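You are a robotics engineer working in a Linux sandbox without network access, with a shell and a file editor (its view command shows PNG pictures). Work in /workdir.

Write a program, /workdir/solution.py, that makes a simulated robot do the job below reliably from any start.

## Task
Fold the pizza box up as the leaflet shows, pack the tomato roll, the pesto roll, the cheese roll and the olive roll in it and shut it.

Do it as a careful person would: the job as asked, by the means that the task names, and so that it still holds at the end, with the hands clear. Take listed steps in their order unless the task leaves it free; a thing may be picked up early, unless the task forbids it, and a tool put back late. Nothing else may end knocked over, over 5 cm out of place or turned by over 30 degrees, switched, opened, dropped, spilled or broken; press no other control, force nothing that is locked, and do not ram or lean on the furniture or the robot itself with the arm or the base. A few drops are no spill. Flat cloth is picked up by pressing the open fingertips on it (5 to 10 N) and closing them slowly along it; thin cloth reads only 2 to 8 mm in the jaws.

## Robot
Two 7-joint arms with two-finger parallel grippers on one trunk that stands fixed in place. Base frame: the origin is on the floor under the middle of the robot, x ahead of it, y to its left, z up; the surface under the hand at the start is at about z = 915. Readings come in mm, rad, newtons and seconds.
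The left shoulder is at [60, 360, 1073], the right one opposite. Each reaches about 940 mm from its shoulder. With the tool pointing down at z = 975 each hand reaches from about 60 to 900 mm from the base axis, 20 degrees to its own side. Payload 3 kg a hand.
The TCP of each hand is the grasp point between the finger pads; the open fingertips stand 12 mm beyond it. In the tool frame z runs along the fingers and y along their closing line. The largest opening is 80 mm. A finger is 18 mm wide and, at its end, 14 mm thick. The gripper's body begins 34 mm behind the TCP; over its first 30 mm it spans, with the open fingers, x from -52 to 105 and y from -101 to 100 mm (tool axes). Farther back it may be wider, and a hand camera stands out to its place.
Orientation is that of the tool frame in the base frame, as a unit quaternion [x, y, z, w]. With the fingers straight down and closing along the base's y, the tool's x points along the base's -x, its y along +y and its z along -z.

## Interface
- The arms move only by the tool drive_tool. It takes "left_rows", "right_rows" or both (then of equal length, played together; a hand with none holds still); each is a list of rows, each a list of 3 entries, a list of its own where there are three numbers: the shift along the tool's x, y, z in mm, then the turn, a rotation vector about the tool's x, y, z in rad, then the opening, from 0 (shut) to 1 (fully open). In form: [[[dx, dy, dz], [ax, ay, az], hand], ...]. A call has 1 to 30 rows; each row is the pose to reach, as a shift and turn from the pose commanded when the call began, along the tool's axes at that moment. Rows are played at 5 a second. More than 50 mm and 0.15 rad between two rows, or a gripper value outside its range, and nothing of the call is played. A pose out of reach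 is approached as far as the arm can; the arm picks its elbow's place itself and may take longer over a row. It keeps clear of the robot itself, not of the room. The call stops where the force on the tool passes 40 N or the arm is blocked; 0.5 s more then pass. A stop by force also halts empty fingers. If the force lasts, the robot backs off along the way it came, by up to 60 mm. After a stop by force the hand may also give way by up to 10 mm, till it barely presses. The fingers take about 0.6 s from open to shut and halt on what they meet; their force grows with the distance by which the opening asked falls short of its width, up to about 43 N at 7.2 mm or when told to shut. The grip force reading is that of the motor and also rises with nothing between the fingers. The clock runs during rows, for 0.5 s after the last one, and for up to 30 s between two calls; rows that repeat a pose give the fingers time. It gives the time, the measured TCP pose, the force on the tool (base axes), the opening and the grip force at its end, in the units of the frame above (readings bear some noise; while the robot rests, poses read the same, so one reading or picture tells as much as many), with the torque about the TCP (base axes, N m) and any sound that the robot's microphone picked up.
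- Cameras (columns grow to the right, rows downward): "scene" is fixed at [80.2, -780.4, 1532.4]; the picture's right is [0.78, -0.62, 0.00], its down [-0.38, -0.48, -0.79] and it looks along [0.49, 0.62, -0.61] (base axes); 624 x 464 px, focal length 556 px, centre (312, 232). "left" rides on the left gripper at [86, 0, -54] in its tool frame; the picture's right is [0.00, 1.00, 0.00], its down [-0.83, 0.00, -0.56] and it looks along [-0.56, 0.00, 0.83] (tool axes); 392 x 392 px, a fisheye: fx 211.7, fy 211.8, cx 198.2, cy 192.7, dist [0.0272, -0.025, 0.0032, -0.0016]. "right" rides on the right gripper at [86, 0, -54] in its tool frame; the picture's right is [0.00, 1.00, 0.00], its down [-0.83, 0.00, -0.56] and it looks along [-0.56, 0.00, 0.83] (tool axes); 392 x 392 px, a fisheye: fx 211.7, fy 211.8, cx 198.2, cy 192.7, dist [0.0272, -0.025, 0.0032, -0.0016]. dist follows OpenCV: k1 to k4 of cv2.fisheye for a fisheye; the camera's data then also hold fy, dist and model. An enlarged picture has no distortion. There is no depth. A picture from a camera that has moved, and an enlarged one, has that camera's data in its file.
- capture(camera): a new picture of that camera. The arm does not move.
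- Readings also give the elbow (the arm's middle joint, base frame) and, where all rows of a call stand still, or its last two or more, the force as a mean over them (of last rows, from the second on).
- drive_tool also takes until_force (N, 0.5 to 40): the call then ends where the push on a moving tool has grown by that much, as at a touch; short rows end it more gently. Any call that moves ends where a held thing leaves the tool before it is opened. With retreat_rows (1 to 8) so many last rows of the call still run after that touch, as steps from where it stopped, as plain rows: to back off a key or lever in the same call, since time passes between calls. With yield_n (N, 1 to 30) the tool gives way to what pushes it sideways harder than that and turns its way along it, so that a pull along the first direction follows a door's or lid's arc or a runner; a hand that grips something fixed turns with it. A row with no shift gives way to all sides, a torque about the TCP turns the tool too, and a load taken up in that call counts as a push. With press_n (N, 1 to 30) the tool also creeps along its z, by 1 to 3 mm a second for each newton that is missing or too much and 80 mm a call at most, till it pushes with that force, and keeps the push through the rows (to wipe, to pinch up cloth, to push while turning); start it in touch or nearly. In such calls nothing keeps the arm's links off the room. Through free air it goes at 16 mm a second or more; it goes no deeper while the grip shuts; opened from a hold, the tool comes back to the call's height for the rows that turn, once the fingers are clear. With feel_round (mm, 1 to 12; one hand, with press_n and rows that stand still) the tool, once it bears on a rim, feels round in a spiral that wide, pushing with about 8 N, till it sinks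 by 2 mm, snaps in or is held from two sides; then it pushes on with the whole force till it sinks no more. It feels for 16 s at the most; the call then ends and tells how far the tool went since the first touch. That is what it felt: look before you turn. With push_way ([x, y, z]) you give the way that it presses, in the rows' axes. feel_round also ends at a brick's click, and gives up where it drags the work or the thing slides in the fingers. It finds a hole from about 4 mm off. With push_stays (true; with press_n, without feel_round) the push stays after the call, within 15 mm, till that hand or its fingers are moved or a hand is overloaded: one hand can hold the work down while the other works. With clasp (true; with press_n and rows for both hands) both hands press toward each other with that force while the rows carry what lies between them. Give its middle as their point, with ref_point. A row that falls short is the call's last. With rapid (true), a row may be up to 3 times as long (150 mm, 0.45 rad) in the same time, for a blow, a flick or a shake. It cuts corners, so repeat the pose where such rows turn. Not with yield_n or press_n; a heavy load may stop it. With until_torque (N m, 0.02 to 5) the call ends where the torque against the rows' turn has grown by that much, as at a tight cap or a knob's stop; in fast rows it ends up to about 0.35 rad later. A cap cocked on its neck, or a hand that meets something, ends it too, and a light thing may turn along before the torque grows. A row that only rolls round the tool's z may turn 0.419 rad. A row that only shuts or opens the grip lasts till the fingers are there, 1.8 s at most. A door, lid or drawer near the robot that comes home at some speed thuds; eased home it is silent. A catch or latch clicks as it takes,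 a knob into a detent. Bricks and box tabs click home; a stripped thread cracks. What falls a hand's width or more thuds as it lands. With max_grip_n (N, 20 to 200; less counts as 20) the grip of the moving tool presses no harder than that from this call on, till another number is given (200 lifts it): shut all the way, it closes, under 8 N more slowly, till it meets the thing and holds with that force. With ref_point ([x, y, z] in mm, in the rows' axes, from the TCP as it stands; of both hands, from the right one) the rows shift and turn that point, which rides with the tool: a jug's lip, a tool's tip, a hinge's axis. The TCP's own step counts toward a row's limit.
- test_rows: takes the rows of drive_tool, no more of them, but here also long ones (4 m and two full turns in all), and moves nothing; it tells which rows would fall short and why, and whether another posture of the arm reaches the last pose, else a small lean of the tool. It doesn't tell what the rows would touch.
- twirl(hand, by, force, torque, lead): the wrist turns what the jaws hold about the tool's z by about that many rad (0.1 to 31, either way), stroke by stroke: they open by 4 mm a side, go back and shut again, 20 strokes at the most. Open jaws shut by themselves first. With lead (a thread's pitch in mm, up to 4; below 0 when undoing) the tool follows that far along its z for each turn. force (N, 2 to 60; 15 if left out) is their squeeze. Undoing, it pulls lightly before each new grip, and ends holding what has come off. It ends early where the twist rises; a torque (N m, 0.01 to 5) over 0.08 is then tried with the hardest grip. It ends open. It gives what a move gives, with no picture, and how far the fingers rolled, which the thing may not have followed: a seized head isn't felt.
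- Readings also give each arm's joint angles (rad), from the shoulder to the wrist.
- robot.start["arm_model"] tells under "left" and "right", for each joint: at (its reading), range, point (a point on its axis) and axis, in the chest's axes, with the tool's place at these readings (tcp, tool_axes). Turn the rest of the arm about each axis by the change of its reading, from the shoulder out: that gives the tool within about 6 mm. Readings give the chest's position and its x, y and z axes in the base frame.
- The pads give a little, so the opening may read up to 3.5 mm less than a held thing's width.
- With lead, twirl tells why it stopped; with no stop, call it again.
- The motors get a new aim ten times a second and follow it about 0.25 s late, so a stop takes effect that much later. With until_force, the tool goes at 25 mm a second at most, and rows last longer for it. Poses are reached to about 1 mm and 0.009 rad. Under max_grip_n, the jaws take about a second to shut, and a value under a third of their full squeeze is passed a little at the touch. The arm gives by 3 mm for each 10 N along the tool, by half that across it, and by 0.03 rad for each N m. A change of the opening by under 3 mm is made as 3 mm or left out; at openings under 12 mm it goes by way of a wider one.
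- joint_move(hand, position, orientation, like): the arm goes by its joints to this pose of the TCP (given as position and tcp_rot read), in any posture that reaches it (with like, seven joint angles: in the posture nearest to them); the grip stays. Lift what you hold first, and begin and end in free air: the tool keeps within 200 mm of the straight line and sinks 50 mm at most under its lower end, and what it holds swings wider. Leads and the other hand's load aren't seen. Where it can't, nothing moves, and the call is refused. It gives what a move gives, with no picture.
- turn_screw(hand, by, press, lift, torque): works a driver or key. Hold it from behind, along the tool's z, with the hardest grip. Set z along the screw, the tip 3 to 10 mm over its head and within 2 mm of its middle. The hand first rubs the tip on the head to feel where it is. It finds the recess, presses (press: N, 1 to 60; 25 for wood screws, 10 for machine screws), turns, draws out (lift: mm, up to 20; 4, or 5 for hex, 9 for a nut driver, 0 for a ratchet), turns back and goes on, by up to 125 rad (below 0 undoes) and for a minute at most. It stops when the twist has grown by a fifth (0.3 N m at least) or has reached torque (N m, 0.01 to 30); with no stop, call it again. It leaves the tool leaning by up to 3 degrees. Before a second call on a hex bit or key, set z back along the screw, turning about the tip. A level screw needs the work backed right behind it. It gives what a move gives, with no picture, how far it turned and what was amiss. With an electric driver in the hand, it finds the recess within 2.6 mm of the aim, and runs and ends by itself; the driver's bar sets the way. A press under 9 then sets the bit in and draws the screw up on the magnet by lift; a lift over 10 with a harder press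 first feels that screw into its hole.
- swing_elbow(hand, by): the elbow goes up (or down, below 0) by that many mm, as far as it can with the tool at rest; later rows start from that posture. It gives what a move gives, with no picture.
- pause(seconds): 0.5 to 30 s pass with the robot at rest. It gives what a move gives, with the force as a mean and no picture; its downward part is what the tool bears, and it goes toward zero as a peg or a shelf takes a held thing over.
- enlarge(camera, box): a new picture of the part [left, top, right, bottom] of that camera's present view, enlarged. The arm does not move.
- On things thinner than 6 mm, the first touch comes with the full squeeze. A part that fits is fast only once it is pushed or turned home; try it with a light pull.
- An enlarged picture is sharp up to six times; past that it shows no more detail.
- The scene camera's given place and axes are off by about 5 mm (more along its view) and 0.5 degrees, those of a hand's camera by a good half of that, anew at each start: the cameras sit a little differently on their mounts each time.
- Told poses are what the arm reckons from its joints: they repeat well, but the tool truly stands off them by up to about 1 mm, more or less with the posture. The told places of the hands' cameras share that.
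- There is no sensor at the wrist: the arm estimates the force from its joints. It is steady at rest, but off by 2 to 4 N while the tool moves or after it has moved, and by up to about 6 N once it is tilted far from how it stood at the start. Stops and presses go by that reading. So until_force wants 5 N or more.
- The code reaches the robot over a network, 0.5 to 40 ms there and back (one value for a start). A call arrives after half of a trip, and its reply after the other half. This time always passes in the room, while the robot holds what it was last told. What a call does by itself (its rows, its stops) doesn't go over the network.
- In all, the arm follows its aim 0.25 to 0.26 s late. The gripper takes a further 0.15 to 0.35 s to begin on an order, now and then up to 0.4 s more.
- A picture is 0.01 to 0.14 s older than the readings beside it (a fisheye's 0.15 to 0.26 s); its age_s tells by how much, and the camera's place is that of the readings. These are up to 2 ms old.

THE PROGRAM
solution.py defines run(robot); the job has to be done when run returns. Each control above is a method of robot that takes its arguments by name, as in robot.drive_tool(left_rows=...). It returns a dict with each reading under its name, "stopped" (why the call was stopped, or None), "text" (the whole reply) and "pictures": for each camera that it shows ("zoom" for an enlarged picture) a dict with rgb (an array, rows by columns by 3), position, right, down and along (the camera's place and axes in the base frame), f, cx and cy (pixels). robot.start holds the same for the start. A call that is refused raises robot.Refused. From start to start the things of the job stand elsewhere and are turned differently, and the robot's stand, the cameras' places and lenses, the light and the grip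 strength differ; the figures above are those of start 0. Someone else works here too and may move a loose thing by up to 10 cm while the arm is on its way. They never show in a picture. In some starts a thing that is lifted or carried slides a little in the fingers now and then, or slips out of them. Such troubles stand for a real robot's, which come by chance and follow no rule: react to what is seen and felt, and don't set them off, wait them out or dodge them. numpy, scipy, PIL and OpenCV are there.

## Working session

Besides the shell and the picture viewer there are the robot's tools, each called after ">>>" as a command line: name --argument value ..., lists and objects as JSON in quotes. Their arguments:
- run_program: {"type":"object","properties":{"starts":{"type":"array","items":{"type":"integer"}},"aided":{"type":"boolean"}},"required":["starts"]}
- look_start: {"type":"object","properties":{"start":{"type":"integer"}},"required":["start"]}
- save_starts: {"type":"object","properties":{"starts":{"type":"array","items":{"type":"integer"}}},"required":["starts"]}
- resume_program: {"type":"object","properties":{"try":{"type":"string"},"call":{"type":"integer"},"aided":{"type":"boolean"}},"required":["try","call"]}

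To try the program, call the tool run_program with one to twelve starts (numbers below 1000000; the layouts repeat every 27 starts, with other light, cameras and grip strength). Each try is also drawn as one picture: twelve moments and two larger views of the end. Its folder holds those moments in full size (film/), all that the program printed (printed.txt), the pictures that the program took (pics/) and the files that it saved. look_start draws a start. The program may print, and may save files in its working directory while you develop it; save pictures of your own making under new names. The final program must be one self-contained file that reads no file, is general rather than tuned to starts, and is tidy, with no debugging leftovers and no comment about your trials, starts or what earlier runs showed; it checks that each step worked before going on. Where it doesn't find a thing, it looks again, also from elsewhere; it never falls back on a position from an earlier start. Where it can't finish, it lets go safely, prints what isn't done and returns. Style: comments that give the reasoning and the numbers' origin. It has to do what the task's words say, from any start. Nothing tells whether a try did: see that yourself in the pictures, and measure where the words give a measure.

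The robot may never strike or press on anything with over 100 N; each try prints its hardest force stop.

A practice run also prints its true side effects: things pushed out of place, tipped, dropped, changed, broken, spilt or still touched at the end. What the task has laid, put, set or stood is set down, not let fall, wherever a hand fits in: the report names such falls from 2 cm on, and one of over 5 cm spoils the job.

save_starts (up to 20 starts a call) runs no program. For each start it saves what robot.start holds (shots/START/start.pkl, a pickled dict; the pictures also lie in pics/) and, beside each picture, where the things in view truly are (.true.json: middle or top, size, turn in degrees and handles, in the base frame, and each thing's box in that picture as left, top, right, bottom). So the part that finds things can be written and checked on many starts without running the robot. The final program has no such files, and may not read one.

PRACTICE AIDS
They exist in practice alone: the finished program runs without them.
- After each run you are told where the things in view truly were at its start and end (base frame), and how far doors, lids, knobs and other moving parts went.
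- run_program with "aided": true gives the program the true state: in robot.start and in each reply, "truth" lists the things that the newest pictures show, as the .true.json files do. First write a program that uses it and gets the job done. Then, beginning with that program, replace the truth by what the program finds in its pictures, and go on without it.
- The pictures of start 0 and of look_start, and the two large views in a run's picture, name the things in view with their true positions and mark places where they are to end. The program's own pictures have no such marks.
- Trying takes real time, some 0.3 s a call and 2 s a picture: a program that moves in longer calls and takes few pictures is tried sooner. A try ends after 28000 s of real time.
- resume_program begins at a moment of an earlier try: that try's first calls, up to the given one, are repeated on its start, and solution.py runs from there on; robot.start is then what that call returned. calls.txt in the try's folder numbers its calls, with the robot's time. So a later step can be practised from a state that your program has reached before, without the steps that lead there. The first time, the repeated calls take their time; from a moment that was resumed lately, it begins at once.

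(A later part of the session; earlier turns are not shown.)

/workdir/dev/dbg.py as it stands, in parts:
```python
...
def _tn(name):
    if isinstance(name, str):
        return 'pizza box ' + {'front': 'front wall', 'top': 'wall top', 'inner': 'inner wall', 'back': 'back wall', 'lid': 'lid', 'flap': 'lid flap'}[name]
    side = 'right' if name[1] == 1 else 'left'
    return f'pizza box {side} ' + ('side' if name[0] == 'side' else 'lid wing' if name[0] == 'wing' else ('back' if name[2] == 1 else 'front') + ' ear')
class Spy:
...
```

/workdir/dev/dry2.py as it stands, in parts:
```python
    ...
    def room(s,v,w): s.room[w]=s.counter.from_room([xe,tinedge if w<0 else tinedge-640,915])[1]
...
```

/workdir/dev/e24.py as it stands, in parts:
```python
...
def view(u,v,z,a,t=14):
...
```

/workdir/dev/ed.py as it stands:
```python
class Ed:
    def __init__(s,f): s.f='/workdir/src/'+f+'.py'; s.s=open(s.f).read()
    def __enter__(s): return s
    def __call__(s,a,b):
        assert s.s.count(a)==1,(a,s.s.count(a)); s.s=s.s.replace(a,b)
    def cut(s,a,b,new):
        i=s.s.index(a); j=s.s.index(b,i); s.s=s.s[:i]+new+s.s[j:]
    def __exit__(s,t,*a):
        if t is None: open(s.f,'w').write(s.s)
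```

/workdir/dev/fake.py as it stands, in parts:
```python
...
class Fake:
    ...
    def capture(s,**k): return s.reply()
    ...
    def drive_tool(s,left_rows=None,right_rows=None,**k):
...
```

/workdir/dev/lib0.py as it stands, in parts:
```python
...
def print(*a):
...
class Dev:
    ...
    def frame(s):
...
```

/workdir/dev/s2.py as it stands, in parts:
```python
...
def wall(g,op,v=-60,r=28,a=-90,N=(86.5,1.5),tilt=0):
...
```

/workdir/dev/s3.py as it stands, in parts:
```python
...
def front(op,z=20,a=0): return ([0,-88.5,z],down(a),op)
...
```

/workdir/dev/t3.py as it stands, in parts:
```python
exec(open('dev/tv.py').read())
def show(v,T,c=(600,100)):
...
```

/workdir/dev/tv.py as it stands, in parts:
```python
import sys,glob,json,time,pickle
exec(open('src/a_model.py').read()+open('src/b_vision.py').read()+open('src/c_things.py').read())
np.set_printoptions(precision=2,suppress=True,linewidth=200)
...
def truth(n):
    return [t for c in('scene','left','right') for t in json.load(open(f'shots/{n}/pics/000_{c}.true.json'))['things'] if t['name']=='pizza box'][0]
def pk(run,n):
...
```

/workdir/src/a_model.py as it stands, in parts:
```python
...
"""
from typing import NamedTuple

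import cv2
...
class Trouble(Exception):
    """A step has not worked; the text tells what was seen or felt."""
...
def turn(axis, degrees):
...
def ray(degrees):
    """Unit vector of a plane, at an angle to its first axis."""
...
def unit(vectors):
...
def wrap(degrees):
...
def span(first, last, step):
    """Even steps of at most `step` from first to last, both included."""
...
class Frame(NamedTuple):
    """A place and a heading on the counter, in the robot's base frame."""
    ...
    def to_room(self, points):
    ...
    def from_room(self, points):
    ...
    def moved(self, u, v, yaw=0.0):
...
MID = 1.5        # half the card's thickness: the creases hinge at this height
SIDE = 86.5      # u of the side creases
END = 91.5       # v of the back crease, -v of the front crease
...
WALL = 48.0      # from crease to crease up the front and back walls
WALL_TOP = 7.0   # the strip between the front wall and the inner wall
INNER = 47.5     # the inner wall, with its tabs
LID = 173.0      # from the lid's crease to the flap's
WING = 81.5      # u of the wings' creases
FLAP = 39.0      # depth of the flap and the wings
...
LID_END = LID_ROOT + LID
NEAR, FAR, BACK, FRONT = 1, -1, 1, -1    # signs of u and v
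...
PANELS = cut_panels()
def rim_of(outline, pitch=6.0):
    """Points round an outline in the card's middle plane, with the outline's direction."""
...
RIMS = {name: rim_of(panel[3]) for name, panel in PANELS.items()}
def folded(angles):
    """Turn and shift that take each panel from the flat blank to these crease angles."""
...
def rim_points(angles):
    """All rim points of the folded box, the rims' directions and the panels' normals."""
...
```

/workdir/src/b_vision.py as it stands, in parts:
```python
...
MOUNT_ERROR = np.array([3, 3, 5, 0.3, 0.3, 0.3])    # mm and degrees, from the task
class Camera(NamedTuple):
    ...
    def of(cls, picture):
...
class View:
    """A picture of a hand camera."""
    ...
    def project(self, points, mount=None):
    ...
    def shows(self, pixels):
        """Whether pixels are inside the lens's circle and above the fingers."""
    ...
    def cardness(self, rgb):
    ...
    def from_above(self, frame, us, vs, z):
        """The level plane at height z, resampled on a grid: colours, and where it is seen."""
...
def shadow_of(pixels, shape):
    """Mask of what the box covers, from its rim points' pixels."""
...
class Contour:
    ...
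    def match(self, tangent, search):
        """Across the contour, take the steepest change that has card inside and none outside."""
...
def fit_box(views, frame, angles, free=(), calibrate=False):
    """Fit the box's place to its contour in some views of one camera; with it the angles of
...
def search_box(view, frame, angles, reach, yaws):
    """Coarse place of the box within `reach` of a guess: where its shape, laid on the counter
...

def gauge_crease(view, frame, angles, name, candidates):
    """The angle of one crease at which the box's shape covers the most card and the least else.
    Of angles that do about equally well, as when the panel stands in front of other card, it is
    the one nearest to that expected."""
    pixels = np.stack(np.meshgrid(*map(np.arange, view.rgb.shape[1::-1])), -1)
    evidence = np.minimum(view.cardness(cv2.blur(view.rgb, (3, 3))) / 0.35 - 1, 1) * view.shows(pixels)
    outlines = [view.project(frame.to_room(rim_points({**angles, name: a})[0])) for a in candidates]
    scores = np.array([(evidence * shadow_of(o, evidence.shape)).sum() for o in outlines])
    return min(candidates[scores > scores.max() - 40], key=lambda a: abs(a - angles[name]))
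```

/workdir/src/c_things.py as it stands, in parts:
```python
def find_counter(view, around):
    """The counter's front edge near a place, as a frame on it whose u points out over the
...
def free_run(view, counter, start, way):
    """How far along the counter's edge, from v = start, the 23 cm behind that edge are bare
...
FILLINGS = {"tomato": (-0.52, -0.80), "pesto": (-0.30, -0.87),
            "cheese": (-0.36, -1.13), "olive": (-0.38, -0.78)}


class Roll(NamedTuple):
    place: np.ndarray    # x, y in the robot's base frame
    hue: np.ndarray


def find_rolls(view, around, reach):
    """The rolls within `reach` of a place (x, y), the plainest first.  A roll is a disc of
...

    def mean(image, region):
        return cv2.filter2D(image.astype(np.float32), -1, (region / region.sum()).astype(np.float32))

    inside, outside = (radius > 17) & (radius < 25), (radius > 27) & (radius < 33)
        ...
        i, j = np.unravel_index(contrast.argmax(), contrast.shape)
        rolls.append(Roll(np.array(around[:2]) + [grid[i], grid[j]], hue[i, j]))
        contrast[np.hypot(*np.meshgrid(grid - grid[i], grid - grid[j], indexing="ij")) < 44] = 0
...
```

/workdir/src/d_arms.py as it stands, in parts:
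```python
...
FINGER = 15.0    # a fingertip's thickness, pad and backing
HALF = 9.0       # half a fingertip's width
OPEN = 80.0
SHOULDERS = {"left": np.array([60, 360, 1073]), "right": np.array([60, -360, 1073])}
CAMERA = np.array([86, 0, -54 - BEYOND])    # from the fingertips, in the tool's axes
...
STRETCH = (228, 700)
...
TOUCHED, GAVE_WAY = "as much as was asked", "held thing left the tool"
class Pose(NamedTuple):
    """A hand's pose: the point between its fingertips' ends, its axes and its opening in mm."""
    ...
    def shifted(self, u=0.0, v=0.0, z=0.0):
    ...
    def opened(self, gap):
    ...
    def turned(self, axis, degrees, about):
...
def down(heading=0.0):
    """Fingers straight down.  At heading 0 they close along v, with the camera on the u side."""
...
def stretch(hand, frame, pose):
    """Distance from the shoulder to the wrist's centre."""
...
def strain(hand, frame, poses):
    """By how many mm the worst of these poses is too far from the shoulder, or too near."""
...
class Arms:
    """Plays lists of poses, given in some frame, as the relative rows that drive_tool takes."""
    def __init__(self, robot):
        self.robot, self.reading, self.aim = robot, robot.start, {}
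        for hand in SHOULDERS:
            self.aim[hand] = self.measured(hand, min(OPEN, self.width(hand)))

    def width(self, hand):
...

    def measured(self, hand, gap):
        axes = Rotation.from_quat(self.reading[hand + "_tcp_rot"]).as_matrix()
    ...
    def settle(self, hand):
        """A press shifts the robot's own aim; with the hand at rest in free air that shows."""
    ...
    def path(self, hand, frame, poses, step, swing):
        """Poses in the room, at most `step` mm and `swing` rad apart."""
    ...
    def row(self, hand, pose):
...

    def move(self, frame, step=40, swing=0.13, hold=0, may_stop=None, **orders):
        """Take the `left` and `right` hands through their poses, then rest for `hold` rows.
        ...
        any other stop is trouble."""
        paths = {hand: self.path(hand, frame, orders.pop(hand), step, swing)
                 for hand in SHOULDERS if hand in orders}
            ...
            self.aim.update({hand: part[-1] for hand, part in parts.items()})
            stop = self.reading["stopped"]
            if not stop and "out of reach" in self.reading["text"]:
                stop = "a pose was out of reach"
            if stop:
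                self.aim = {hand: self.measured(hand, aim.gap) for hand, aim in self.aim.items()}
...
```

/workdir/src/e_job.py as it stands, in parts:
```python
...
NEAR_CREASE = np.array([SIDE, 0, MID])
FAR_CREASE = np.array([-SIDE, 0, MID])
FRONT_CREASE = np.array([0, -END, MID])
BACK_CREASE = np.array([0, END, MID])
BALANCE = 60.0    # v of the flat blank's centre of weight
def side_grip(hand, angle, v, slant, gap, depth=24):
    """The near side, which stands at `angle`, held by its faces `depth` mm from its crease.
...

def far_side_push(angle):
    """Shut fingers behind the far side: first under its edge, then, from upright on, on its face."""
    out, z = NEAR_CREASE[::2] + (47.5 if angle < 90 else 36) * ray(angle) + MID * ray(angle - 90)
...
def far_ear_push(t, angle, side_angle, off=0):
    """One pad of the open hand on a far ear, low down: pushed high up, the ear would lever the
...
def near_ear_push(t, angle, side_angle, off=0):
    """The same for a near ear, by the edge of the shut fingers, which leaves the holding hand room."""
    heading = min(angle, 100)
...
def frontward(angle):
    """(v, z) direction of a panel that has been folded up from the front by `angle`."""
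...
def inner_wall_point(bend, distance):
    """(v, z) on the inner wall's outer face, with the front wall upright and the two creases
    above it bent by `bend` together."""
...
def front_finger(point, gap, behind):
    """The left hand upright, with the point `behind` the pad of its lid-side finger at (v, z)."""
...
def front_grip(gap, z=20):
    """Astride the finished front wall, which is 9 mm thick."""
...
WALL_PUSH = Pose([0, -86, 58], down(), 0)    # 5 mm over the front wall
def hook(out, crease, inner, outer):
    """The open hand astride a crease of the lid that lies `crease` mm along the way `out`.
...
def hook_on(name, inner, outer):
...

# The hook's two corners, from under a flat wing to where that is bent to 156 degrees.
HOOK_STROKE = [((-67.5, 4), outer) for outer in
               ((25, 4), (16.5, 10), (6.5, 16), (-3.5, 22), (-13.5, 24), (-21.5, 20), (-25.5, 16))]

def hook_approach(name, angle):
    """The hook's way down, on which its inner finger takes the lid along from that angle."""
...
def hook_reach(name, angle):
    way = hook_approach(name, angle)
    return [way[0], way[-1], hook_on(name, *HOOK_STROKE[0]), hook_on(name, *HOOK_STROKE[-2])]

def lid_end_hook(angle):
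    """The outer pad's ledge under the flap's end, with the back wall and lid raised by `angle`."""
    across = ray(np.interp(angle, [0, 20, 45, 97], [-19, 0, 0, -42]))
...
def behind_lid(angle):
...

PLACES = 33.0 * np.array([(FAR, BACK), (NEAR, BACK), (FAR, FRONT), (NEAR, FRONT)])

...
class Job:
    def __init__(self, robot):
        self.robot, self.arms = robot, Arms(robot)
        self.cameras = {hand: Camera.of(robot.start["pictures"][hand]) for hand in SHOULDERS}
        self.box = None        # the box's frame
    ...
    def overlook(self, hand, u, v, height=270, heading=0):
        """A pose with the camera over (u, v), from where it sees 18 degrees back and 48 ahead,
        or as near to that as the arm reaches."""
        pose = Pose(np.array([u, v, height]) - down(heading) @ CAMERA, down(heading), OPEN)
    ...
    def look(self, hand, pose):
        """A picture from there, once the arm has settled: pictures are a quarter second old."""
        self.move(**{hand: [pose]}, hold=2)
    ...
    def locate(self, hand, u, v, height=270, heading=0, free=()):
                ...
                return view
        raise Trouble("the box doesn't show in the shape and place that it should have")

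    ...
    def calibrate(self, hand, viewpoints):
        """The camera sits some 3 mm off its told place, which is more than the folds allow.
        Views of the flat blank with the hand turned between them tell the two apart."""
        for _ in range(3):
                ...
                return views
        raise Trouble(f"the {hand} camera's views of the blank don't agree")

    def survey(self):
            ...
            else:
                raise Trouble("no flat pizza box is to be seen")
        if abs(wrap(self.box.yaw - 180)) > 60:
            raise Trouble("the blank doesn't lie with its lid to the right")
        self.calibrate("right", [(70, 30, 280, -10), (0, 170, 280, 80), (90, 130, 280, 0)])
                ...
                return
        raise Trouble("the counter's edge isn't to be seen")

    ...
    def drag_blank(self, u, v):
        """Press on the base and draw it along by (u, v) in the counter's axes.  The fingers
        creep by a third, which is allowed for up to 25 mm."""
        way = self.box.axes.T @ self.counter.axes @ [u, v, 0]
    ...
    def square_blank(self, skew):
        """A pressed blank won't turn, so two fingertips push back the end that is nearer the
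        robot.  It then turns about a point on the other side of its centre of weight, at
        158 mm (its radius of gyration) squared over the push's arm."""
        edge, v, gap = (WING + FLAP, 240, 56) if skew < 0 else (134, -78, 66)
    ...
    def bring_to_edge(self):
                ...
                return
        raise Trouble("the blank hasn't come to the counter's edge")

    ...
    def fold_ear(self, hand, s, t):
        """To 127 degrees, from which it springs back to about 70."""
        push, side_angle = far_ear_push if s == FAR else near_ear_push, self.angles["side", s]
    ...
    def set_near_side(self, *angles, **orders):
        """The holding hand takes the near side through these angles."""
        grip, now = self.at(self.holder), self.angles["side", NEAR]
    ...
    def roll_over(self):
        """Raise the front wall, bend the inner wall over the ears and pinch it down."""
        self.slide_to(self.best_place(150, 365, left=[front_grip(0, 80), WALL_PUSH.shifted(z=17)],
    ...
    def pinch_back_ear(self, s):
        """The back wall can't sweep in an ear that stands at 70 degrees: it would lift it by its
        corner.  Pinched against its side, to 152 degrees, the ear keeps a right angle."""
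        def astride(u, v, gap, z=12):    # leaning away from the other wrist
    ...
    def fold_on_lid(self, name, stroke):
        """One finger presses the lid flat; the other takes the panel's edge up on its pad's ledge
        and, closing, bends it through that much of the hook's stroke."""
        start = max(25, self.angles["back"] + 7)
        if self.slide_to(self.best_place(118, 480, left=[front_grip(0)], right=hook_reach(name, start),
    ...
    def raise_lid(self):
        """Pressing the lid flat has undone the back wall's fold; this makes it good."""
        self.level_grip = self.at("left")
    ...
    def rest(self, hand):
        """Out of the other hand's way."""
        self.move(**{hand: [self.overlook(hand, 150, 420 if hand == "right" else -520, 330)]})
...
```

View /workdir/pics/s.png

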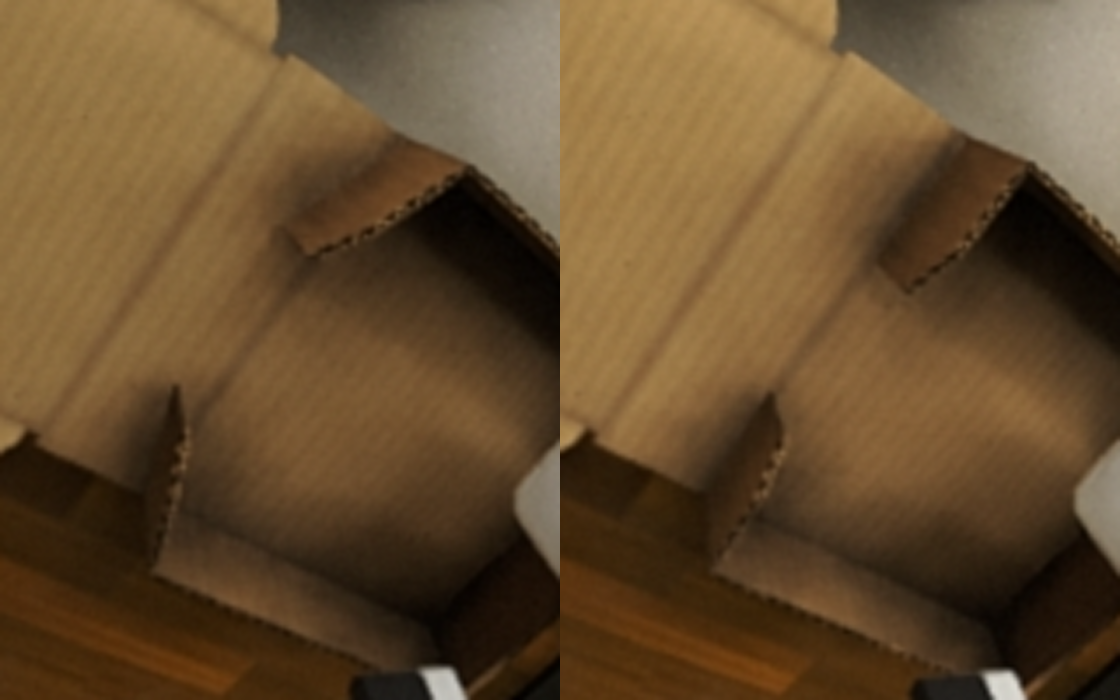

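```bash
cd /workdir && cat > /tmp/a.py <<'E'
exec(open('dev/tv.py').read())
def tn(name):
    if isinstance(name, str):
        return 'pizza box ' + {'front': 'front wall', 'top': 'wall top', 'inner': 'inner wall', 'back': 'back wall', 'lid': 'lid', 'flap': 'lid flap'}[name]
    side = 'right' if name[1] == 1 else 'left'
    return f'pizza box {side} ' + ('side' if name[0] == 'side' else 'lid wing' if name[0] == 'wing' else ('back' if name[2] == 1 else 'front') + ' ear')
def edge_gauge(view,frame,angles,name,cands):
    g=np.sqrt(view.rgb[...,1]); m=np.hypot(cv2.Sobel(g,-1,1,0),cv2.Sobel(g,-1,0,1))
    sc=[]
    for a in cands:
        axes,shift=folded({**angles,name:a})[name]
        P=rim_of(PANELS[name][3],2)[0]
        px=view.project(frame.to_room(P@axes.T+shift))
        sc.append((cv2.remap(m,px[None].astype('f4'),None,cv2.INTER_LINEAR)[0]*view.shows(px)).mean())
    sc=np.array(sc); b=sc.argmax(); return cands[b],sc[b]/np.max(sc[abs(cands-cands[b])>12])
import os,re
for run in ['050_start0','051_start0','052_start6','052_start7']:
  for n in sorted(int(f[1:-4]) for f in os.listdir('runs/'+run) if re.match(r'v\d+.pkl',f)):
    v,fr,an,d=pk(run,n); o=[]
    for name in an:
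        if name[0] in('ear','wing') or name=='flap':
            t=d['T'].get(tn(name),{}).get('now')
            if t is None and name[0]=='ear': continue
            a,q=edge_gauge(v,fr,an,name,span(0,120,2))
            o.append(f"{''.join(map(str,name)).replace('-1','-').replace('1','+')} {an[name] if t is None else t:.0f}:{a:.0f}({q:.1f})")
    if o: print(run[2:3]+run[-1],n,*o)
E
python3 /tmp/a.py
```

```text
00 124 wing- 10:0(nan) ear-- 71:70(1.1) ear-+ 68:100(1.2) ear++ 68:10(1.2)
00 127 wing- 10:0(nan) ear-- 71:68(1.0) ear-+ 68:102(1.2) ear++ 68:10(1.1)
00 162 wing- 10:18(1.2) ear-- 90:102(1.2) ear-+ 68:68(1.4) ear++ 68:2(1.7) ear+- 90:0(1.0)
00 174 wing- 10:18(1.2) ear-- 90:102(1.1) ear-+ 88:88(1.2) ear++ 87:2(1.8) ear+- 90:44(1.1)
00 183 wing- 10:14(1.6) ear-- 90:104(1.5) ear-+ 88:86(2.2) ear++ 88:4(1.0) ear+- 90:62(1.0)
10 198 wing- 91:90(2.4) ear-- 90:72(1.2) ear++ 87:2(1.7) ear+- 90:120(1.1)
10 211 wing- 91:88(2.4) ear-- 90:74(1.1) ear++ 87:4(1.8) ear+- 90:58(1.0) wing+ 90:94(1.6)
10 224 wing- 91:88(2.4) ear-- 90:78(1.1) ear++ 87:2(1.7) ear+- 90:50(1.1) wing+ 90:94(1.6) flap 56:54(2.2)
10 232 wing- 90:90(1.3) ear-- 90:106(1.2) ear++ 88:8(1.1) ear+- 90:62(1.0) wing+ 89:88(1.2) flap 56:54(2.1)
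10 237 wing- 90:90(1.4) ear-- 90:102(1.4) ear++ 87:6(1.3) ear+- 90:98(1.1) wing+ 89:88(1.1) flap 56:56(1.7)
10 292 wing- 90:90(1.3) ear-+ 88:86(1.7) ear++ 87:6(1.1) ear+- 90:114(1.0) wing+ 90:88(1.2) flap 56:56(1.5)
10 311 wing- 90:54(1.6) ear-+ 90:82(1.8) ear++ 90:82(1.1) ear+- 90:92(1.2) wing+ 90:88(1.5) flap 86:58(1.6)
26 48 wing- 13:14(1.4)
26 56 wing- 10:14(1.4)
26 67 wing- 10:12(1.7) ear-- 70:66(1.0) ear-+ 71:70(1.3)
26 75 wing- 10:18(1.2) ear-- 69:106(1.3) ear-+ 71:70(1.4)
26 81 wing- 10:16(1.3) ear-- 69:106(1.1) ear-+ 71:70(1.4) ear++ 68:2(1.3)
26 86 wing- 13:0(nan) ear-- 69:70(1.5) ear-+ 71:64(1.4) ear++ 68:62(1.6)
26 95 wing- 10:0(nan) ear-- 69:68(1.1) ear-+ 71:62(1.2) ear++ 68:10(1.2)
26 101 wing- 10:0(nan) ear-- 69:68(1.2) ear-+ 71:62(1.2) ear++ 68:8(1.1) ear+- 68:70(1.2)
26 123 wing- 10:0(nan) ear-- 69:68(1.0) ear-+ 70:58(1.2) ear++ 68:8(1.1) ear+- 68:72(1.2)
26 127 wing- 10:0(nan) ear-- 69:88(1.1) ear-+ 70:60(1.2) ear++ 68:66(1.1) ear+- 68:72(1.3)
26 164 wing- 10:18(1.2) ear-- 90:102(1.5) ear-+ 70:70(1.4) ear++ 68:4(1.3) ear+- 90:0(1.4)
27 53 wing- 15:14(1.4)
27 62 wing- 10:12(1.5)
27 73 wing- 10:12(1.7) ear-- 71:66(1.0) ear-+ 70:70(1.2)
27 81 wing- 10:16(1.3) ear-- 71:108(1.2) ear-+ 70:68(1.2)
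27 87 wing- 10:16(1.3) ear-- 70:108(1.2) ear-+ 70:68(1.3) ear++ 69:2(1.5)
27 92 wing- 10:0(nan) ear-- 70:70(1.4) ear-+ 70:64(1.3) ear++ 69:62(1.5)
27 101 wing- 10:0(nan) ear-- 70:70(1.0) ear-+ 70:58(1.1) ear++ 69:12(1.4)
27 107 wing- 10:0(nan) ear-- 70:70(1.0) ear-+ 70:60(1.0) ear++ 69:10(1.3) ear+- 68:70(1.1)
27 129 wing- 10:0(nan) ear-- 70:68(1.3) ear-+ 70:60(1.1) ear++ 69:8(1.1) ear+- 67:70(1.4)
27 132 wing- 10:0(nan) ear-- 70:68(1.3) ear-+ 70:102(1.0) ear++ 68:72(1.0) ear+- 67:70(1.3)
27 167 wing- 10:20(1.2) ear-- 90:102(1.4) ear-+ 70:68(1.3) ear++ 68:72(1.2) ear+- 90:46(1.5)
27 179 wing- 10:18(1.2) ear-- 90:102(1.3) ear-+ 84:2(1.1) ear++ 87:88(1.0) ear+- 90:46(1.4)
27 188 wing- 10:14(1.6) ear-- 90:106(1.2) ear-+ 84:82(1.9) ear++ 87:4(1.1) ear+- 90:8(1.4)
27 192 wing- 14:12(1.8) ear-- 90:100(1.1) ear+- 90:56(1.3)
27 205 wing- 89:88(2.4) ear-- 90:102(1.2) ear++ 87:2(1.8) ear+- 90:120(1.0)
27 218 wing- 89:88(2.4) ear-- 90:52(1.0) ear++ 87:2(2.0) ear+- 90:118(1.0) wing+ 90:94(1.6)
27 231 wing- 89:88(2.3) ear-- 90:106(1.0) ear++ 87:2(1.9) ear+- 90:120(1.1) wing+ 90:94(1.6) flap 56:56(3.1)
27 239 wing- 90:90(1.3) ear-- 90:112(1.0) ear++ 87:8(1.5) ear+- 90:0(1.4) wing+ 91:90(1.2) flap 56:56(2.3)
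27 244 wing- 90:88(1.3) ear-- 90:110(1.5) ear++ 87:8(1.3) ear+- 90:0(1.6) wing+ 91:90(1.3) flap 56:56(1.9)/tmp/a.py:15: RuntimeWarning: invalid value encountered in scalar divide
  sc=np.array(sc); b=sc.argmax(); return cands[b],sc[b]/np.max(sc[abs(cands-cands[b])>12])
```

```bash
cd /workdir && cat > /tmp/b.py <<'E'
exec(open('/tmp/a.py').read().split('import os')[0])
for run,n in [('050_start0',162),('050_start0',174),('052_start6',164),('052_start7',167),('052_start7',179)]:
    v,fr,an,d=pk(run,n)
    g=np.sqrt(v.rgb[...,1]); m=np.hypot(cv2.Sobel(g,-1,1,0),cv2.Sobel(g,-1,0,1))
    for s in 1,-1:
        name=('ear',s,1); c=span(56,104,4); o=[]
        for a in c:
            axes,shift=folded({**an,name:a})[name]; P=RIMS[name][0]@axes.T+shift; P=P[P[:,2]>30]
            o.append(cv2.remap(m,v.project(fr.to_room(P))[None].astype('f4'),None,cv2.INTER_LINEAR).mean())
        print(run,n,s,d['T'][tn(name)]['now'],c[np.argmax(o)],np.round(o,1))
E
python3 /tmp/b.py
```

```text
050_start0 162 1 67.9 72.0 [3.8 4.2 5.3 6.2 6.8 6.4 4.8 3.8 3.3 3.  2.8 2.6 2.7]
050_start0 162 -1 68.4 68.0 [4.  4.5 6.4 8.7 4.6 3.5 3.  2.8 2.7 2.7 2.6 2.6 2.7]
050_start0 174 1 87.4 92.0 [2.7 2.8 3.  3.  3.1 3.5 4.1 5.3 6.3 6.9 5.5 4.4 3.9]
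050_start0 174 -1 88.3 88.0 [3.3 3.1 3.  2.9 3.  3.  3.3 4.7 6.5 3.7 2.7 2.3 2.3]
052_start6 164 1 67.8 68.0 [3.6 4.  5.7 9.4 8.2 6.5 6.  5.4 4.8 4.5 3.9 3.6 3. ]
052_start6 164 -1 70.4 68.0 [3.4 4.2 4.8 8.9 5.1 3.5 3.  2.9 2.8 2.6 2.6 2.8 2.5]
052_start7 167 1 68.5 72.0 [3.8 4.1 5.3 6.4 7.3 5.6 4.2 3.7 3.4 3.  3.  2.9 2.8]
052_start7 167 -1 69.7 68.0 [2.5 2.8 3.2 6.8 5.  2.7 2.2 2.  1.9 1.9 2.  2.  1.9]
052_start7 179 1 87.3 88.0 [3.4 3.4 3.7 3.9 3.8 4.2 4.6 6.1 7.9 6.5 4.4 3.7 3.5]
052_start7 179 -1 84.5 84.0 [2.7 2.3 2.3 2.5 2.4 2.6 4.  4.8 2.6 2.  1.9 1.8 1.9]
```

```bash
cd /workdir && cp -r src bak/src_053 && python3 - <<'E'
exec(open('/workdir/dev/ed.py').read())
s=open('src/e_job.py').read()
i=s.index('PLACES = 33.0'); 
open('src/e_poses.py','w').write(s[:i]+'''def ear_pinch(s, u, v, gap, z=12):
    """The fingers astride a back ear and its side, leaning away from the other wrist."""
    return Pose([s * u, v, z], down(90 - 17.5 * s) @ turn(Y, -10), gap)


# A roll on each of these leaves 14 mm to the next and 25 mm to the walls: room for fingers
# that stand on the box's diagonal.
PLACES = 33.0 * np.array([(FAR, BACK), (NEAR, BACK), (FAR, FRONT), (NEAR, FRONT)])
# Rolls are soft: 8.5 mm under their width gives 3 to 4 N, which holds them and is half of what
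# dents them.  At ROLL_HEIGHT the fingertips are just above the tin's rim.
ROLL_OPEN, ROLL_HELD, ROLL_HEIGHT = 66, 2 * ROLL - 8.5, 11


def over_roll(spot, heading=0, lean=0):
    """The fingers astride a roll, leaning to the camera's side."""
    return Pose(np.r_[spot, ROLL_HEIGHT], down(heading) @ turn(Y, -lean), ROLL_OPEN)


def over_place(place):
    return over_roll(place, -45 * np.sign(place[0] * place[1])).shifted(z=-1)


def finger_room(spot, heading, others):
    """mm from the open fingers astride a roll to the nearest other roll or wall of the box."""
    points = np.array([spot + s * (ROLL_OPEN / 2 + depth) * ray(heading + 90) + side * ray(heading)
                       for s in (1, -1) for depth in span(0, FINGER, 5) for side in (-HALF, HALF)])
    to_walls = np.abs(np.abs(points).max(1) - SIDE - 1.5) - 4.5
    return min([to_walls.min()] + [np.linalg.norm(points - o, axis=1).min() - ROLL for o in others])


def is_packed(spot):
    """Whether a roll lies within the walls and leaves the other three places free."""
    return np.all(np.abs(spot) >= ROLL) and np.all(np.abs(spot) < SIDE - ROLL + 8)
''')
import os; os.remove('src/e_job.py')
with Ed('e_poses') as e:
    e('''def far_side_push(angle):
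    """Shut fingers behind the far side: first under its edge, then, from upright on, on its face."""''',
'''def lifted(grip, angle, side_angle):
    """A grip on the flat near side, with the base raised about the far crease."""
    return grip.turned(-Y, side_angle - angle, NEAR_CREASE).turned(-Y, angle, FAR_CREASE)


def far_side_push(angle):
    """Shut fingers behind the far side: first under its edge, from upright on at its face."""''')
    e('''    """The same for a near ear, by the edge of the shut fingers, which leaves the holding hand room."""''',
      '''    """The same for a near ear, by the shut fingers' edge, which leaves the other hand room."""''')
with Ed('a_model') as e:
    e('from typing import NamedTuple\n','from functools import partial\nfrom typing import NamedTuple\n')
with Ed('b_vision') as e:
    e.cut('def gauge_crease','    """The angle of one','def gauge_crease(view, frame, angles, name):\n')
    i=e.s.index('    pixels = np.stack(np.meshgrid(*map'); e.s=e.s[:i]+'''    pixels = np.stack(np.meshgrid(*map(np.arange, view.rgb.shape[1::-1])), -1)
    card = view.cardness(cv2.blur(view.rgb, (3, 3)))
    evidence = np.minimum(card / 0.35 - 1, 1) * view.shows(pixels)
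    candidates = span(0, 117, 3)
    shapes = [view.project(frame.to_room(rim_points({**angles, name: a})[0])) for a in candidates]
    scores = np.array([(evidence * shadow_of(shape, evidence.shape)).sum() for shape in shapes])
    return min(candidates[scores > scores.max() - 40], key=lambda a: abs(a - angles[name]))


def gauge_ear(view, frame, angles, name):
    """The angle of an ear that stands over other card, by the flutes in its cut upper edge."""
    grey = np.sqrt(view.rgb[..., 1])
    roughness = np.hypot(cv2.Sobel(grey, -1, 1, 0), cv2.Sobel(grey, -1, 0, 1))

    def along_edge(angle):
        axes, shift = folded({**angles, name: angle})[name]
        rim = RIMS[name][0] @ axes.T + shift
        pixels = view.project(frame.to_room(rim[rim[:, 2] > 30]))
        return cv2.remap(roughness, pixels[None].astype(np.float32), None, cv2.INTER_LINEAR).mean()

    return max(span(56, 104, 4), key=along_edge)
'''
with Ed('c_things') as e:
    e('''            "cheese": (-0.36, -1.13), "olive": (-0.38, -0.78)}
''','''            "cheese": (-0.36, -1.13), "olive": (-0.38, -0.78)}
ROLL = 26.0    # a roll's radius; it is 20 mm high
''')
    e("    place: np.ndarray    # x, y in the robot's base frame\n","    spot: np.ndarray\n")
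    e.cut('def find_rolls','    dough = ','''def find_rolls(view, frame, around, reach):
    """The rolls within `reach` of a spot (u, v), the plainest first.  A roll is a disc whose
    dough is both brighter and more orange than the tin, wood or card all round it."""
    grid = np.arange(-reach - 34, reach + 35.0)
    rgb, seen = view.from_above(frame.moved(*around), grid, grid, 21.0)    # its shoulder's height
''')
    e('''        return cv2.filter2D(image.astype(np.float32), -1, (region / region.sum()).astype(np.float32))
''','''        return cv2.filter2D(np.float32(image), -1, np.float32(region / region.sum()))
''')
    e('np.array(around[:2]) + [grid[i], grid[j]]','np.add(around, [grid[i], grid[j]])')
with Ed('d_arms') as e:
    e('''        self.robot, self.reading, self.aim = robot, robot.start, {}
        for hand in SHOULDERS:
            self.aim[hand] = self.measured(hand, min(OPEN, self.width(hand)))
''','''        self.robot, self.reading = robot, robot.start
        self.aim = {hand: self.measured(hand, min(OPEN, self.width(hand))) for hand in SHOULDERS}
        self.clicks = 0    # how many the microphone has picked up
''')
    e('''    def measured(self, hand, gap):''','''    def squeeze(self, hand):
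        return self.reading[hand + "_grip_force"]

    def measured(self, hand, gap):''')
    e.cut('    def move(self, frame','        paths = {hand','''    def reach(self, frame, **poses):
        """Whether the hands could go through these lists of poses together."""
        rows = {hand + "_rows": [self.row(hand, pose) for pose in self.path(hand, frame, way, 4e3, 4)]
                for hand, way in poses.items()}
        return "every row is in reach" in self.robot.test_rows(**rows)["text"]

    def falls_short(self, hand):
        """A pose just out of reach will do: the card and the arm give by as much."""
        aim, pose = self.aim[hand], self.measured(hand, 0)
        skew = Rotation.from_matrix(aim.axes.T @ pose.axes).magnitude()
        return np.linalg.norm(aim.tip - pose.tip) > 6 or skew > 0.06

    def move(self, frame, step=40, swing=0.13, hold=0, may_stop=None, **orders):
        """Take the `left` and `right` hands through their poses, then rest for `hold` rows.
        Other orders go to drive_tool.  Returns whether it stopped for the reason `may_stop`;
        any other stop is trouble."""
''')
    e.cut('            stop = self.reading["stopped"]','            if stop:','''            self.clicks += self.reading["text"].count("click")
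            stop = self.reading["stopped"]
            for hand in parts:
                if not stop and f"{hand} hand out of reach" in self.reading["text"]:
                    stop = self.falls_short(hand) and f"the {hand} hand can't reach its pose"
                    self.aim[hand] = self.measured(hand, self.aim[hand].gap)
''')
    e.s=e.s.rstrip('\n')+'''

    def go_home(self, hand):
        """Back to a little above the start's pose, in its posture, however the wrist is wound."""
        start = self.robot.start
        self.reading = self.robot.joint_move(
            hand=hand, position=np.add(start[hand + "_position"], [0, 0, 50]).tolist(),
            orientation=list(start[hand + "_tcp_rot"]), like=list(start[hand + "_joint angles"]))
        self.aim[hand] = self.measured(hand, self.aim[hand].gap)
'''
E
cat > src/f_job.py <<'E'
# ------------------------------------------------------------------------------- the job

NEAR_SIDE, FAR_SIDE = ("side", NEAR), ("side", FAR)
OTHER = {"left": "right", "right": "left"}
TRIES = 4    # of each step
# Viewpoints: u, v and height of the camera's hand, and its heading.  Each shows the panel in
# work against the counter and keeps clear of the hand that holds the box.
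OVER_FAR_SIDE, OVER_NEAR_SIDE = (0, 110, 225, 30), (80, 170, 225, 0)
OVER_FRONT, OVER_BACK, OVER_LID = (50, -170, 230, -30), (60, 200, 250, 30), (70, 240, 260, 20)
OVER_RAISED_LID, OVER_INSIDE = (120, 180, 340, 0), (60, 20, 270, 0)


class Job:
    def __init__(self, robot):
        self.robot, self.arms = robot, Arms(robot)
        self.troubles = (Trouble, robot.Refused)
        self.cameras = {hand: Camera.of(robot.start["pictures"][hand]) for hand in SHOULDERS}
        # The box's frame.  Till it is seen, this only centres the search.
        self.box = Frame(*self.arms.aim["right"].tip[:2], 180).moved(-80, 0)
        self.angles = {}       # its creases, as far as they are known
        self.unsure = []       # the creases that the next look has to measure
        self.counter = None    # a frame on the counter's edge
        self.room = {}         # v in that frame where the free counter ends, at FRONT and BACK
        self.holder = None     # the hand that holds the box
        self.level = None      # while it tips the box, its pose from before
        self.packed = []       # the spots of the rolls that lie well in the box

    def move(self, **orders):
        return self.arms.move(self.box, **orders)

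    def at(self, hand):
        return self.arms.pose(hand, self.box)

    # -- looking

    def overlook(self, hand, u, v, height=270, heading=0):
        """A pose with the camera over (u, v), from where it sees 18 degrees back and 48 ahead,
        or as near to that as the arm reaches."""
        pose = Pose(np.array([u, v, height]) - down(heading) @ CAMERA, down(heading), OPEN)
        while stretch(hand, self.box, pose) > STRETCH[1] - 5:
            pose = pose.shifted(*10 * unit(self.box.from_room(SHOULDERS[hand]) - pose.tip)[:2])
        return pose

    def rest(self, hand):
        """Out of the other hand's way."""
        self.move(**{hand: [self.overlook(hand, 150, 420 if hand == "right" else -520, 330)]})

    def look(self, hand, pose):
        """A picture from there, once the arm has settled: pictures are a quarter second old."""
        self.move(**{hand: [pose]}, hold=2)
        self.arms.settle(hand)
        return View(self.robot.capture(camera=hand)["pictures"][hand], self.cameras[hand])

    def expect(self, name, angle):
        """A crease is about to be worked; the next look tells what has come of it."""
        self.angles[name] = angle
        self.unsure = [*dict.fromkeys([*self.unsure, name])]

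    def fit(self, view, anywhere=False):
        """Take the box's place and its unsure creases from a view, if it shows them well."""
        raw = not view.mount.any()    # till it is calibrated, the camera's mount is fitted too

        def fit_from(frame):
            angles = dict(self.angles)
            if self.unsure:
                frame = fit_box([view], frame, angles).frame
            for name in self.unsure * min(2, len(self.unsure)):    # one may hide another
                angles[name] = gauge_crease(view, frame, angles, name)
            return fit_box([view], frame, angles, self.unsure, raw)

        fit = fit_from(self.box)
        if anywhere or fit.share < 0.75:    # it may have been moved
            reach, yaws = (320, span(-176, 180, 4)) if anywhere else (120, span(-32, 32, 4))
            guess = search_box(view, self.box, self.angles, reach, yaws)
            fit = max(fit, fit_from(guess), key=lambda f: f.share)
        # A holding hand and the box's own shade hide up to two fifths of the contour.
        good = fit.share > 0.5 and fit.doubt < (8 if raw else 2.5)
        if good:
            self.box, self.angles, self.unsure = fit.frame, fit.angles, []
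        return good

    def locate(self, u, v, height=270, heading=0, hand=None):
        """Find the box from above (u, v) with the free hand, or else from higher or farther out."""
        hand = hand or OTHER[self.holder or "left"]
        for du, dz, anywhere in (0, 0, False), (-30, 40, False), (60, 60, True):
            view = self.look(hand, self.overlook(hand, u + du, v, height + dz, heading))
            if self.fit(view, anywhere):
                return view
        raise Trouble("the box doesn't show in the shape and place that it should have")

    def stands(self, name, least, viewpoint):
        """Whether a look shows that crease at this angle or more."""
        self.locate(*viewpoint)
        return self.angles.get(name, 0) >= least

    def calibrate(self, hand, viewpoints):
        """The camera sits some 3 mm off its told place, which is more than the folds allow.
        Views of the flat blank with the hand turned between them tell the two apart."""
        views = [self.locate(*viewpoint, hand=hand) for viewpoint in viewpoints]
        fit = fit_box(views, self.box, {}, calibrate=True)
        if fit.share < 0.8 or fit.doubt > 1.5 or np.any(np.abs(fit.mount) > 5 * MOUNT_ERROR):
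            raise Trouble(f"the {hand} camera's views of the blank don't agree")
        self.cameras[hand].mount[:], self.box = fit.mount, fit.frame
        return views

    def survey(self):
        """Find the blank and the counter's edge."""
        def views():
            for hand in "right", "left":
                yield View(self.robot.start["pictures"][hand], self.cameras[hand])
            for u, v in (120, 0), (120, 200), (0, 100), (120, -150):
                yield self.look("right", self.overlook("right", u, v, 320))

        if not any(self.fit(view, anywhere=True) for view in views()):
            raise Trouble("no flat pizza box is to be seen")
        if abs(wrap(self.box.yaw - 180)) > 60:
            raise Trouble("the blank doesn't lie with its lid to the right")
        self.calibrate("right", [(70, 30, 280, -10), (0, 170, 280, 80), (90, 130, 280, 0)])
        for u in 130, 220, 310, 60:
            self.counter = find_counter(self.look("right", self.overlook("right", u, 60)), self.box)
            if self.counter:
                return
        raise Trouble("the counter's edge isn't to be seen")

    def measure_room(self):
        """How far the counter is free beyond the blank's two ends."""
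        views = {BACK: self.look("right", self.overlook("right", 30, 350)),
                 FRONT: self.calibrate("left", [(70, -90, 250, 15), (20, -170, 250, -70)])[0]}
        for way, end in (BACK, 365), (FRONT, -207):
            start = self.counter.from_room(self.box.to_room([0, end, 0]))[1]
            self.room[way] = free_run(views[way], self.counter, start, way)

    # -- bringing the blank to the counter's edge

    def drag_blank(self, u, v):
        """Press on the base and draw it along by (u, v) in the counter's axes.  The fingers
        creep by a third, which is allowed for up to 25 mm."""
        way = self.box.axes.T @ self.counter.axes @ [u, v, 0]
        goal = self.box.moved(*way[:2])
        way *= 1 + min(0.4, 25 / np.linalg.norm(way))
        press = Pose(np.array([0, 20, 4]) - 0.2 * way, down(), OPEN)
        self.move(right=[press.shifted(z=50), press.shifted(z=7)], step=30)
        self.move(right=[press], step=3)
        self.move(right=[press], hold=4, press_n=10, push_stays=True)
        self.move(right=[press.shifted(*way)], step=10, press_n=10)
        self.move(right=[press.shifted(*way).shifted(z=50)])
        self.box = goal

    def square_blank(self, skew):
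        """A pressed blank won't turn, so two fingertips push back the end that is nearer the
        robot.  It then turns about a point on the other side of its centre of weight, at
        158 mm (its radius of gyration) squared over the push's arm."""
        edge, v, gap = (WING + FLAP, 240, 56) if skew < 0 else (134, -78, 66)
        pivot = np.array([0, BALANCE - 158 ** 2 / (v - BALANCE), 0])
        push = Pose([edge + HALF, v, 0.7], down(), gap)
        self.move(right=[push.shifted(10, z=60), push.shifted(10, z=10)], step=30)
        self.move(right=[push.shifted(10)], step=3)
        self.move(right=[push.turned(Z, -a, pivot) for a in span(0, skew, 2)], step=7)
        end = push.turned(Z, -skew, pivot)
        self.move(right=[end.shifted(5, z=3), end.shifted(5, z=60)], step=30)
        self.box = self.box.moved(0, pivot[1], -skew).moved(0, -pivot[1])

    def overhang(self):
        """How far the near crease stands out over the drop, where the left hand is to grip."""
        return self.counter.from_room(self.box.to_room([SIDE, -65, 0]))[0]

    def bring_to_edge(self):
        """A flat card can't be pinched off the counter, so its near side has to overhang: with
        the crease 10 mm out.  A skew blank stays farther in till it is turned."""
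        along = self.counter.from_room(self.box.to_room([0, BALANCE, 0]))[1]
        for _ in range(12):
            view = self.locate(70, 110)
            if self.counter.from_room(view.place()[0])[0] < 5:    # else the counter's front shows
                self.counter = find_counter(view, self.box) or self.counter
            skew = wrap(self.box.yaw - self.counter.yaw)
            square = abs(skew) < 3.5
            u, v, _ = self.counter.from_room(self.box.to_room([0, BALANCE, 0]))
            u, v = 10 - (self.overhang() if square else u + SIDE + 1.2 * abs(skew)), along - v
            if np.hypot(u, v / 2) > (6 if square else 45):
                self.drag_blank(u, v)
            elif not square:
                self.square_blank(skew)
            else:
                return
        raise Trouble("the blank hasn't come to the counter's edge")

    # -- holding the box and moving it about

    def grasp(self, hand, pose, layers):
        """Shut the fingers and check that so many layers of card are between them.  Jaws that
        stick on the way are opened a little and shut once more."""
        for _ in range(2):
            self.move(**{hand: [pose.opened(0)]}, hold=3, may_stop=GAVE_WAY)
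            width = self.arms.width(hand)
            if -2 < width - 2 * MID * layers < 2.5:
                return
            self.move(**{hand: [pose.opened(max(12, width + 10))]}, hold=1)
        raise Trouble(f"the {hand} hand has shut to {width} mm on {layers} layers of card")

    def let_go(self):
        """A side that is held upright springs out by 20 degrees and would take the box along
        unless the hand opens wide."""
        hand, self.holder, self.level = self.holder, None, None
        if hand:
            springs = 40 < self.angles.get(NEAR_SIDE, 0) < 85
            grip = self.at(hand).opened(56 if springs else 34)
            self.move(**{hand: [grip]}, hold=3)
            self.move(**{hand: [grip.shifted(*-60 * grip.axes[:, 2])]})
            if springs:
                self.expect(NEAR_SIDE, 60)

    def take_overhang(self, press):
        """The left hand takes the overhanging near side by its faces.  The right one presses
        the blank down at `press`, so that the closing fingers can't shove it, and stays there."""
        def way(slant):
            grip = side_grip("left", self.angles.get(NEAR_SIDE, 0), -65, slant, 28)
            high = Pose([180, -200, 200], side_grip("left", 45, 0, slant, 0).axes, 28)
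            return [high, grip.shifted(*-56 * grip.axes[:, 2]), grip]

        def will_do(slant):    # with 4 degrees to spare, for squaring the box afterwards
            left = [*way(slant), way(slant - 4)[2], way(slant + 4)[2], lifted(way(slant)[2], 50, 50)]
            return self.arms.reach(self.box, left=left, right=[passing] * 3 + [press] * 3)

        self.bring_to_edge()
        # Square to the edge, the forearm would have to be where the trunk is, the more so the
        # farther right the box lies; too slanted, the wrist is at its end.
        passing = Pose([-40, 110, 150], down(90), 0)
        slants = np.clip((-20 - self.box.y) / 14, 6, 24) + np.array([0, -4, 4, -8, 8, 12])
        slant = next(filter(will_do, slants), slants[0])
        self.move(left=way(slant)[:2])
        self.locate(70, 130)
        if abs(self.overhang() - 10) > 9:
            raise Trouble("the blank has been moved")
        self.move(right=[passing, press.shifted(z=50), press.shifted(z=9)])
        self.move(right=[press], step=4)
        self.move(right=[press], hold=3, press_n=20, push_stays=True)
        self.move(left=way(slant)[1:], step=15)
        self.grasp("left", way(slant)[2], 1)
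        self.holder = "left"

    def stop_pressing(self):
        self.move(right=[self.at("right").shifted(z=55), Pose([-40, 110, 170], down(90), OPEN)])

    def hold_overhang(self):
        if not self.holder:
            self.take_overhang(Pose([-40, 200, 6], down(180), 0))
            self.stop_pressing()

    def hold_near_side(self, hand, v, slant):
        """The shutting fingers stand the folded side up at 80 degrees."""
        if self.holder == hand and abs(self.at(hand).tip[1] - v) < 20:
            return
        changing = self.holder == hand
        self.let_go()
        if not changing:
            self.locate(*(OVER_FRONT if hand == "right" else OVER_NEAR_SIDE), hand=OTHER[hand])
        grip = side_grip(hand, 80, v, slant, 56)
        low = grip.shifted(z=-5)
        self.move(**{hand: [grip.shifted(*-60 * grip.axes[:, 2])]})
        self.move(**{hand: [low]}, step=20)
        self.move(**{hand: [low.opened(gap) for gap in span(44, 14, 6)]})
        self.grasp(hand, low, 1)
        self.move(**{hand: [grip.opened(0).shifted(z=3)]})    # the rising side has lifted the pads
        self.holder, self.angles[NEAR_SIDE] = hand, 80
        self.unsure = [name for name in self.unsure if name != NEAR_SIDE]

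    def hold_front_wall(self):
        if self.holder != "left":
            self.move(left=[front_grip(32, 75)], hold=2)
            self.move(left=[front_grip(32)], step=20)
            self.grasp("left", front_grip(0), 3)
            self.let_go()
            self.holder = "left"

    def tipped(self, *angles):
        """The holding hand's poses with the box tipped onto its front, which lifts the lid."""
        self.level = self.level or self.at(self.holder)
        return [self.level.turned(X, a, FRONT_CREASE - MID * (Y + Z)) for a in angles]

    def slide(self, front, back, viewpoint, left=(), right=(), depths=(60, 270)):
        """The holding hand slides the box to where it is square to the counter's edge, has `front`
        and `back` mm free either side of its middle and the hands reach these poses.  Of such
        places it takes the one nearest to the present one with the near wall just on the counter."""
        def cost(place):
            u, v, _ = self.counter.from_room(place.to_room([0, 0, 0]))
            strains = strain("left", place, left) + strain("right", place, right)
            return abs(u + 90) + 0.7 * abs(v - here) + 20 * strains

        here = self.counter.from_room(self.box.to_room([0, 0, 0]))[1]
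        first = self.room[FRONT] + front
        place = min((self.counter.moved(-depth, along) for depth in span(*depths, 10)
                     for along in span(first, max(first, self.room[BACK] - back), 8)), key=cost)
        if np.hypot(place.x - self.box.x, place.y - self.box.y) > 9:
            self.arms.move(place, **{self.holder: [self.at(self.holder)]}, step=20, swing=0.05)
            self.box = place
            self.locate(*viewpoint)

    # -- the sides and their ears

    def start_far_side(self):
        """Lift the base to 50 degrees against the pressed far side.  Under its own weight that
        then keeps about 10: enough for a fingertip to get under its edge."""
        if self.holder:
            self.back_off()
        self.take_overhang(Pose([-100, 95, 6], turn(X, -18) @ down(180), 0))
        grip = self.level = self.at("left")
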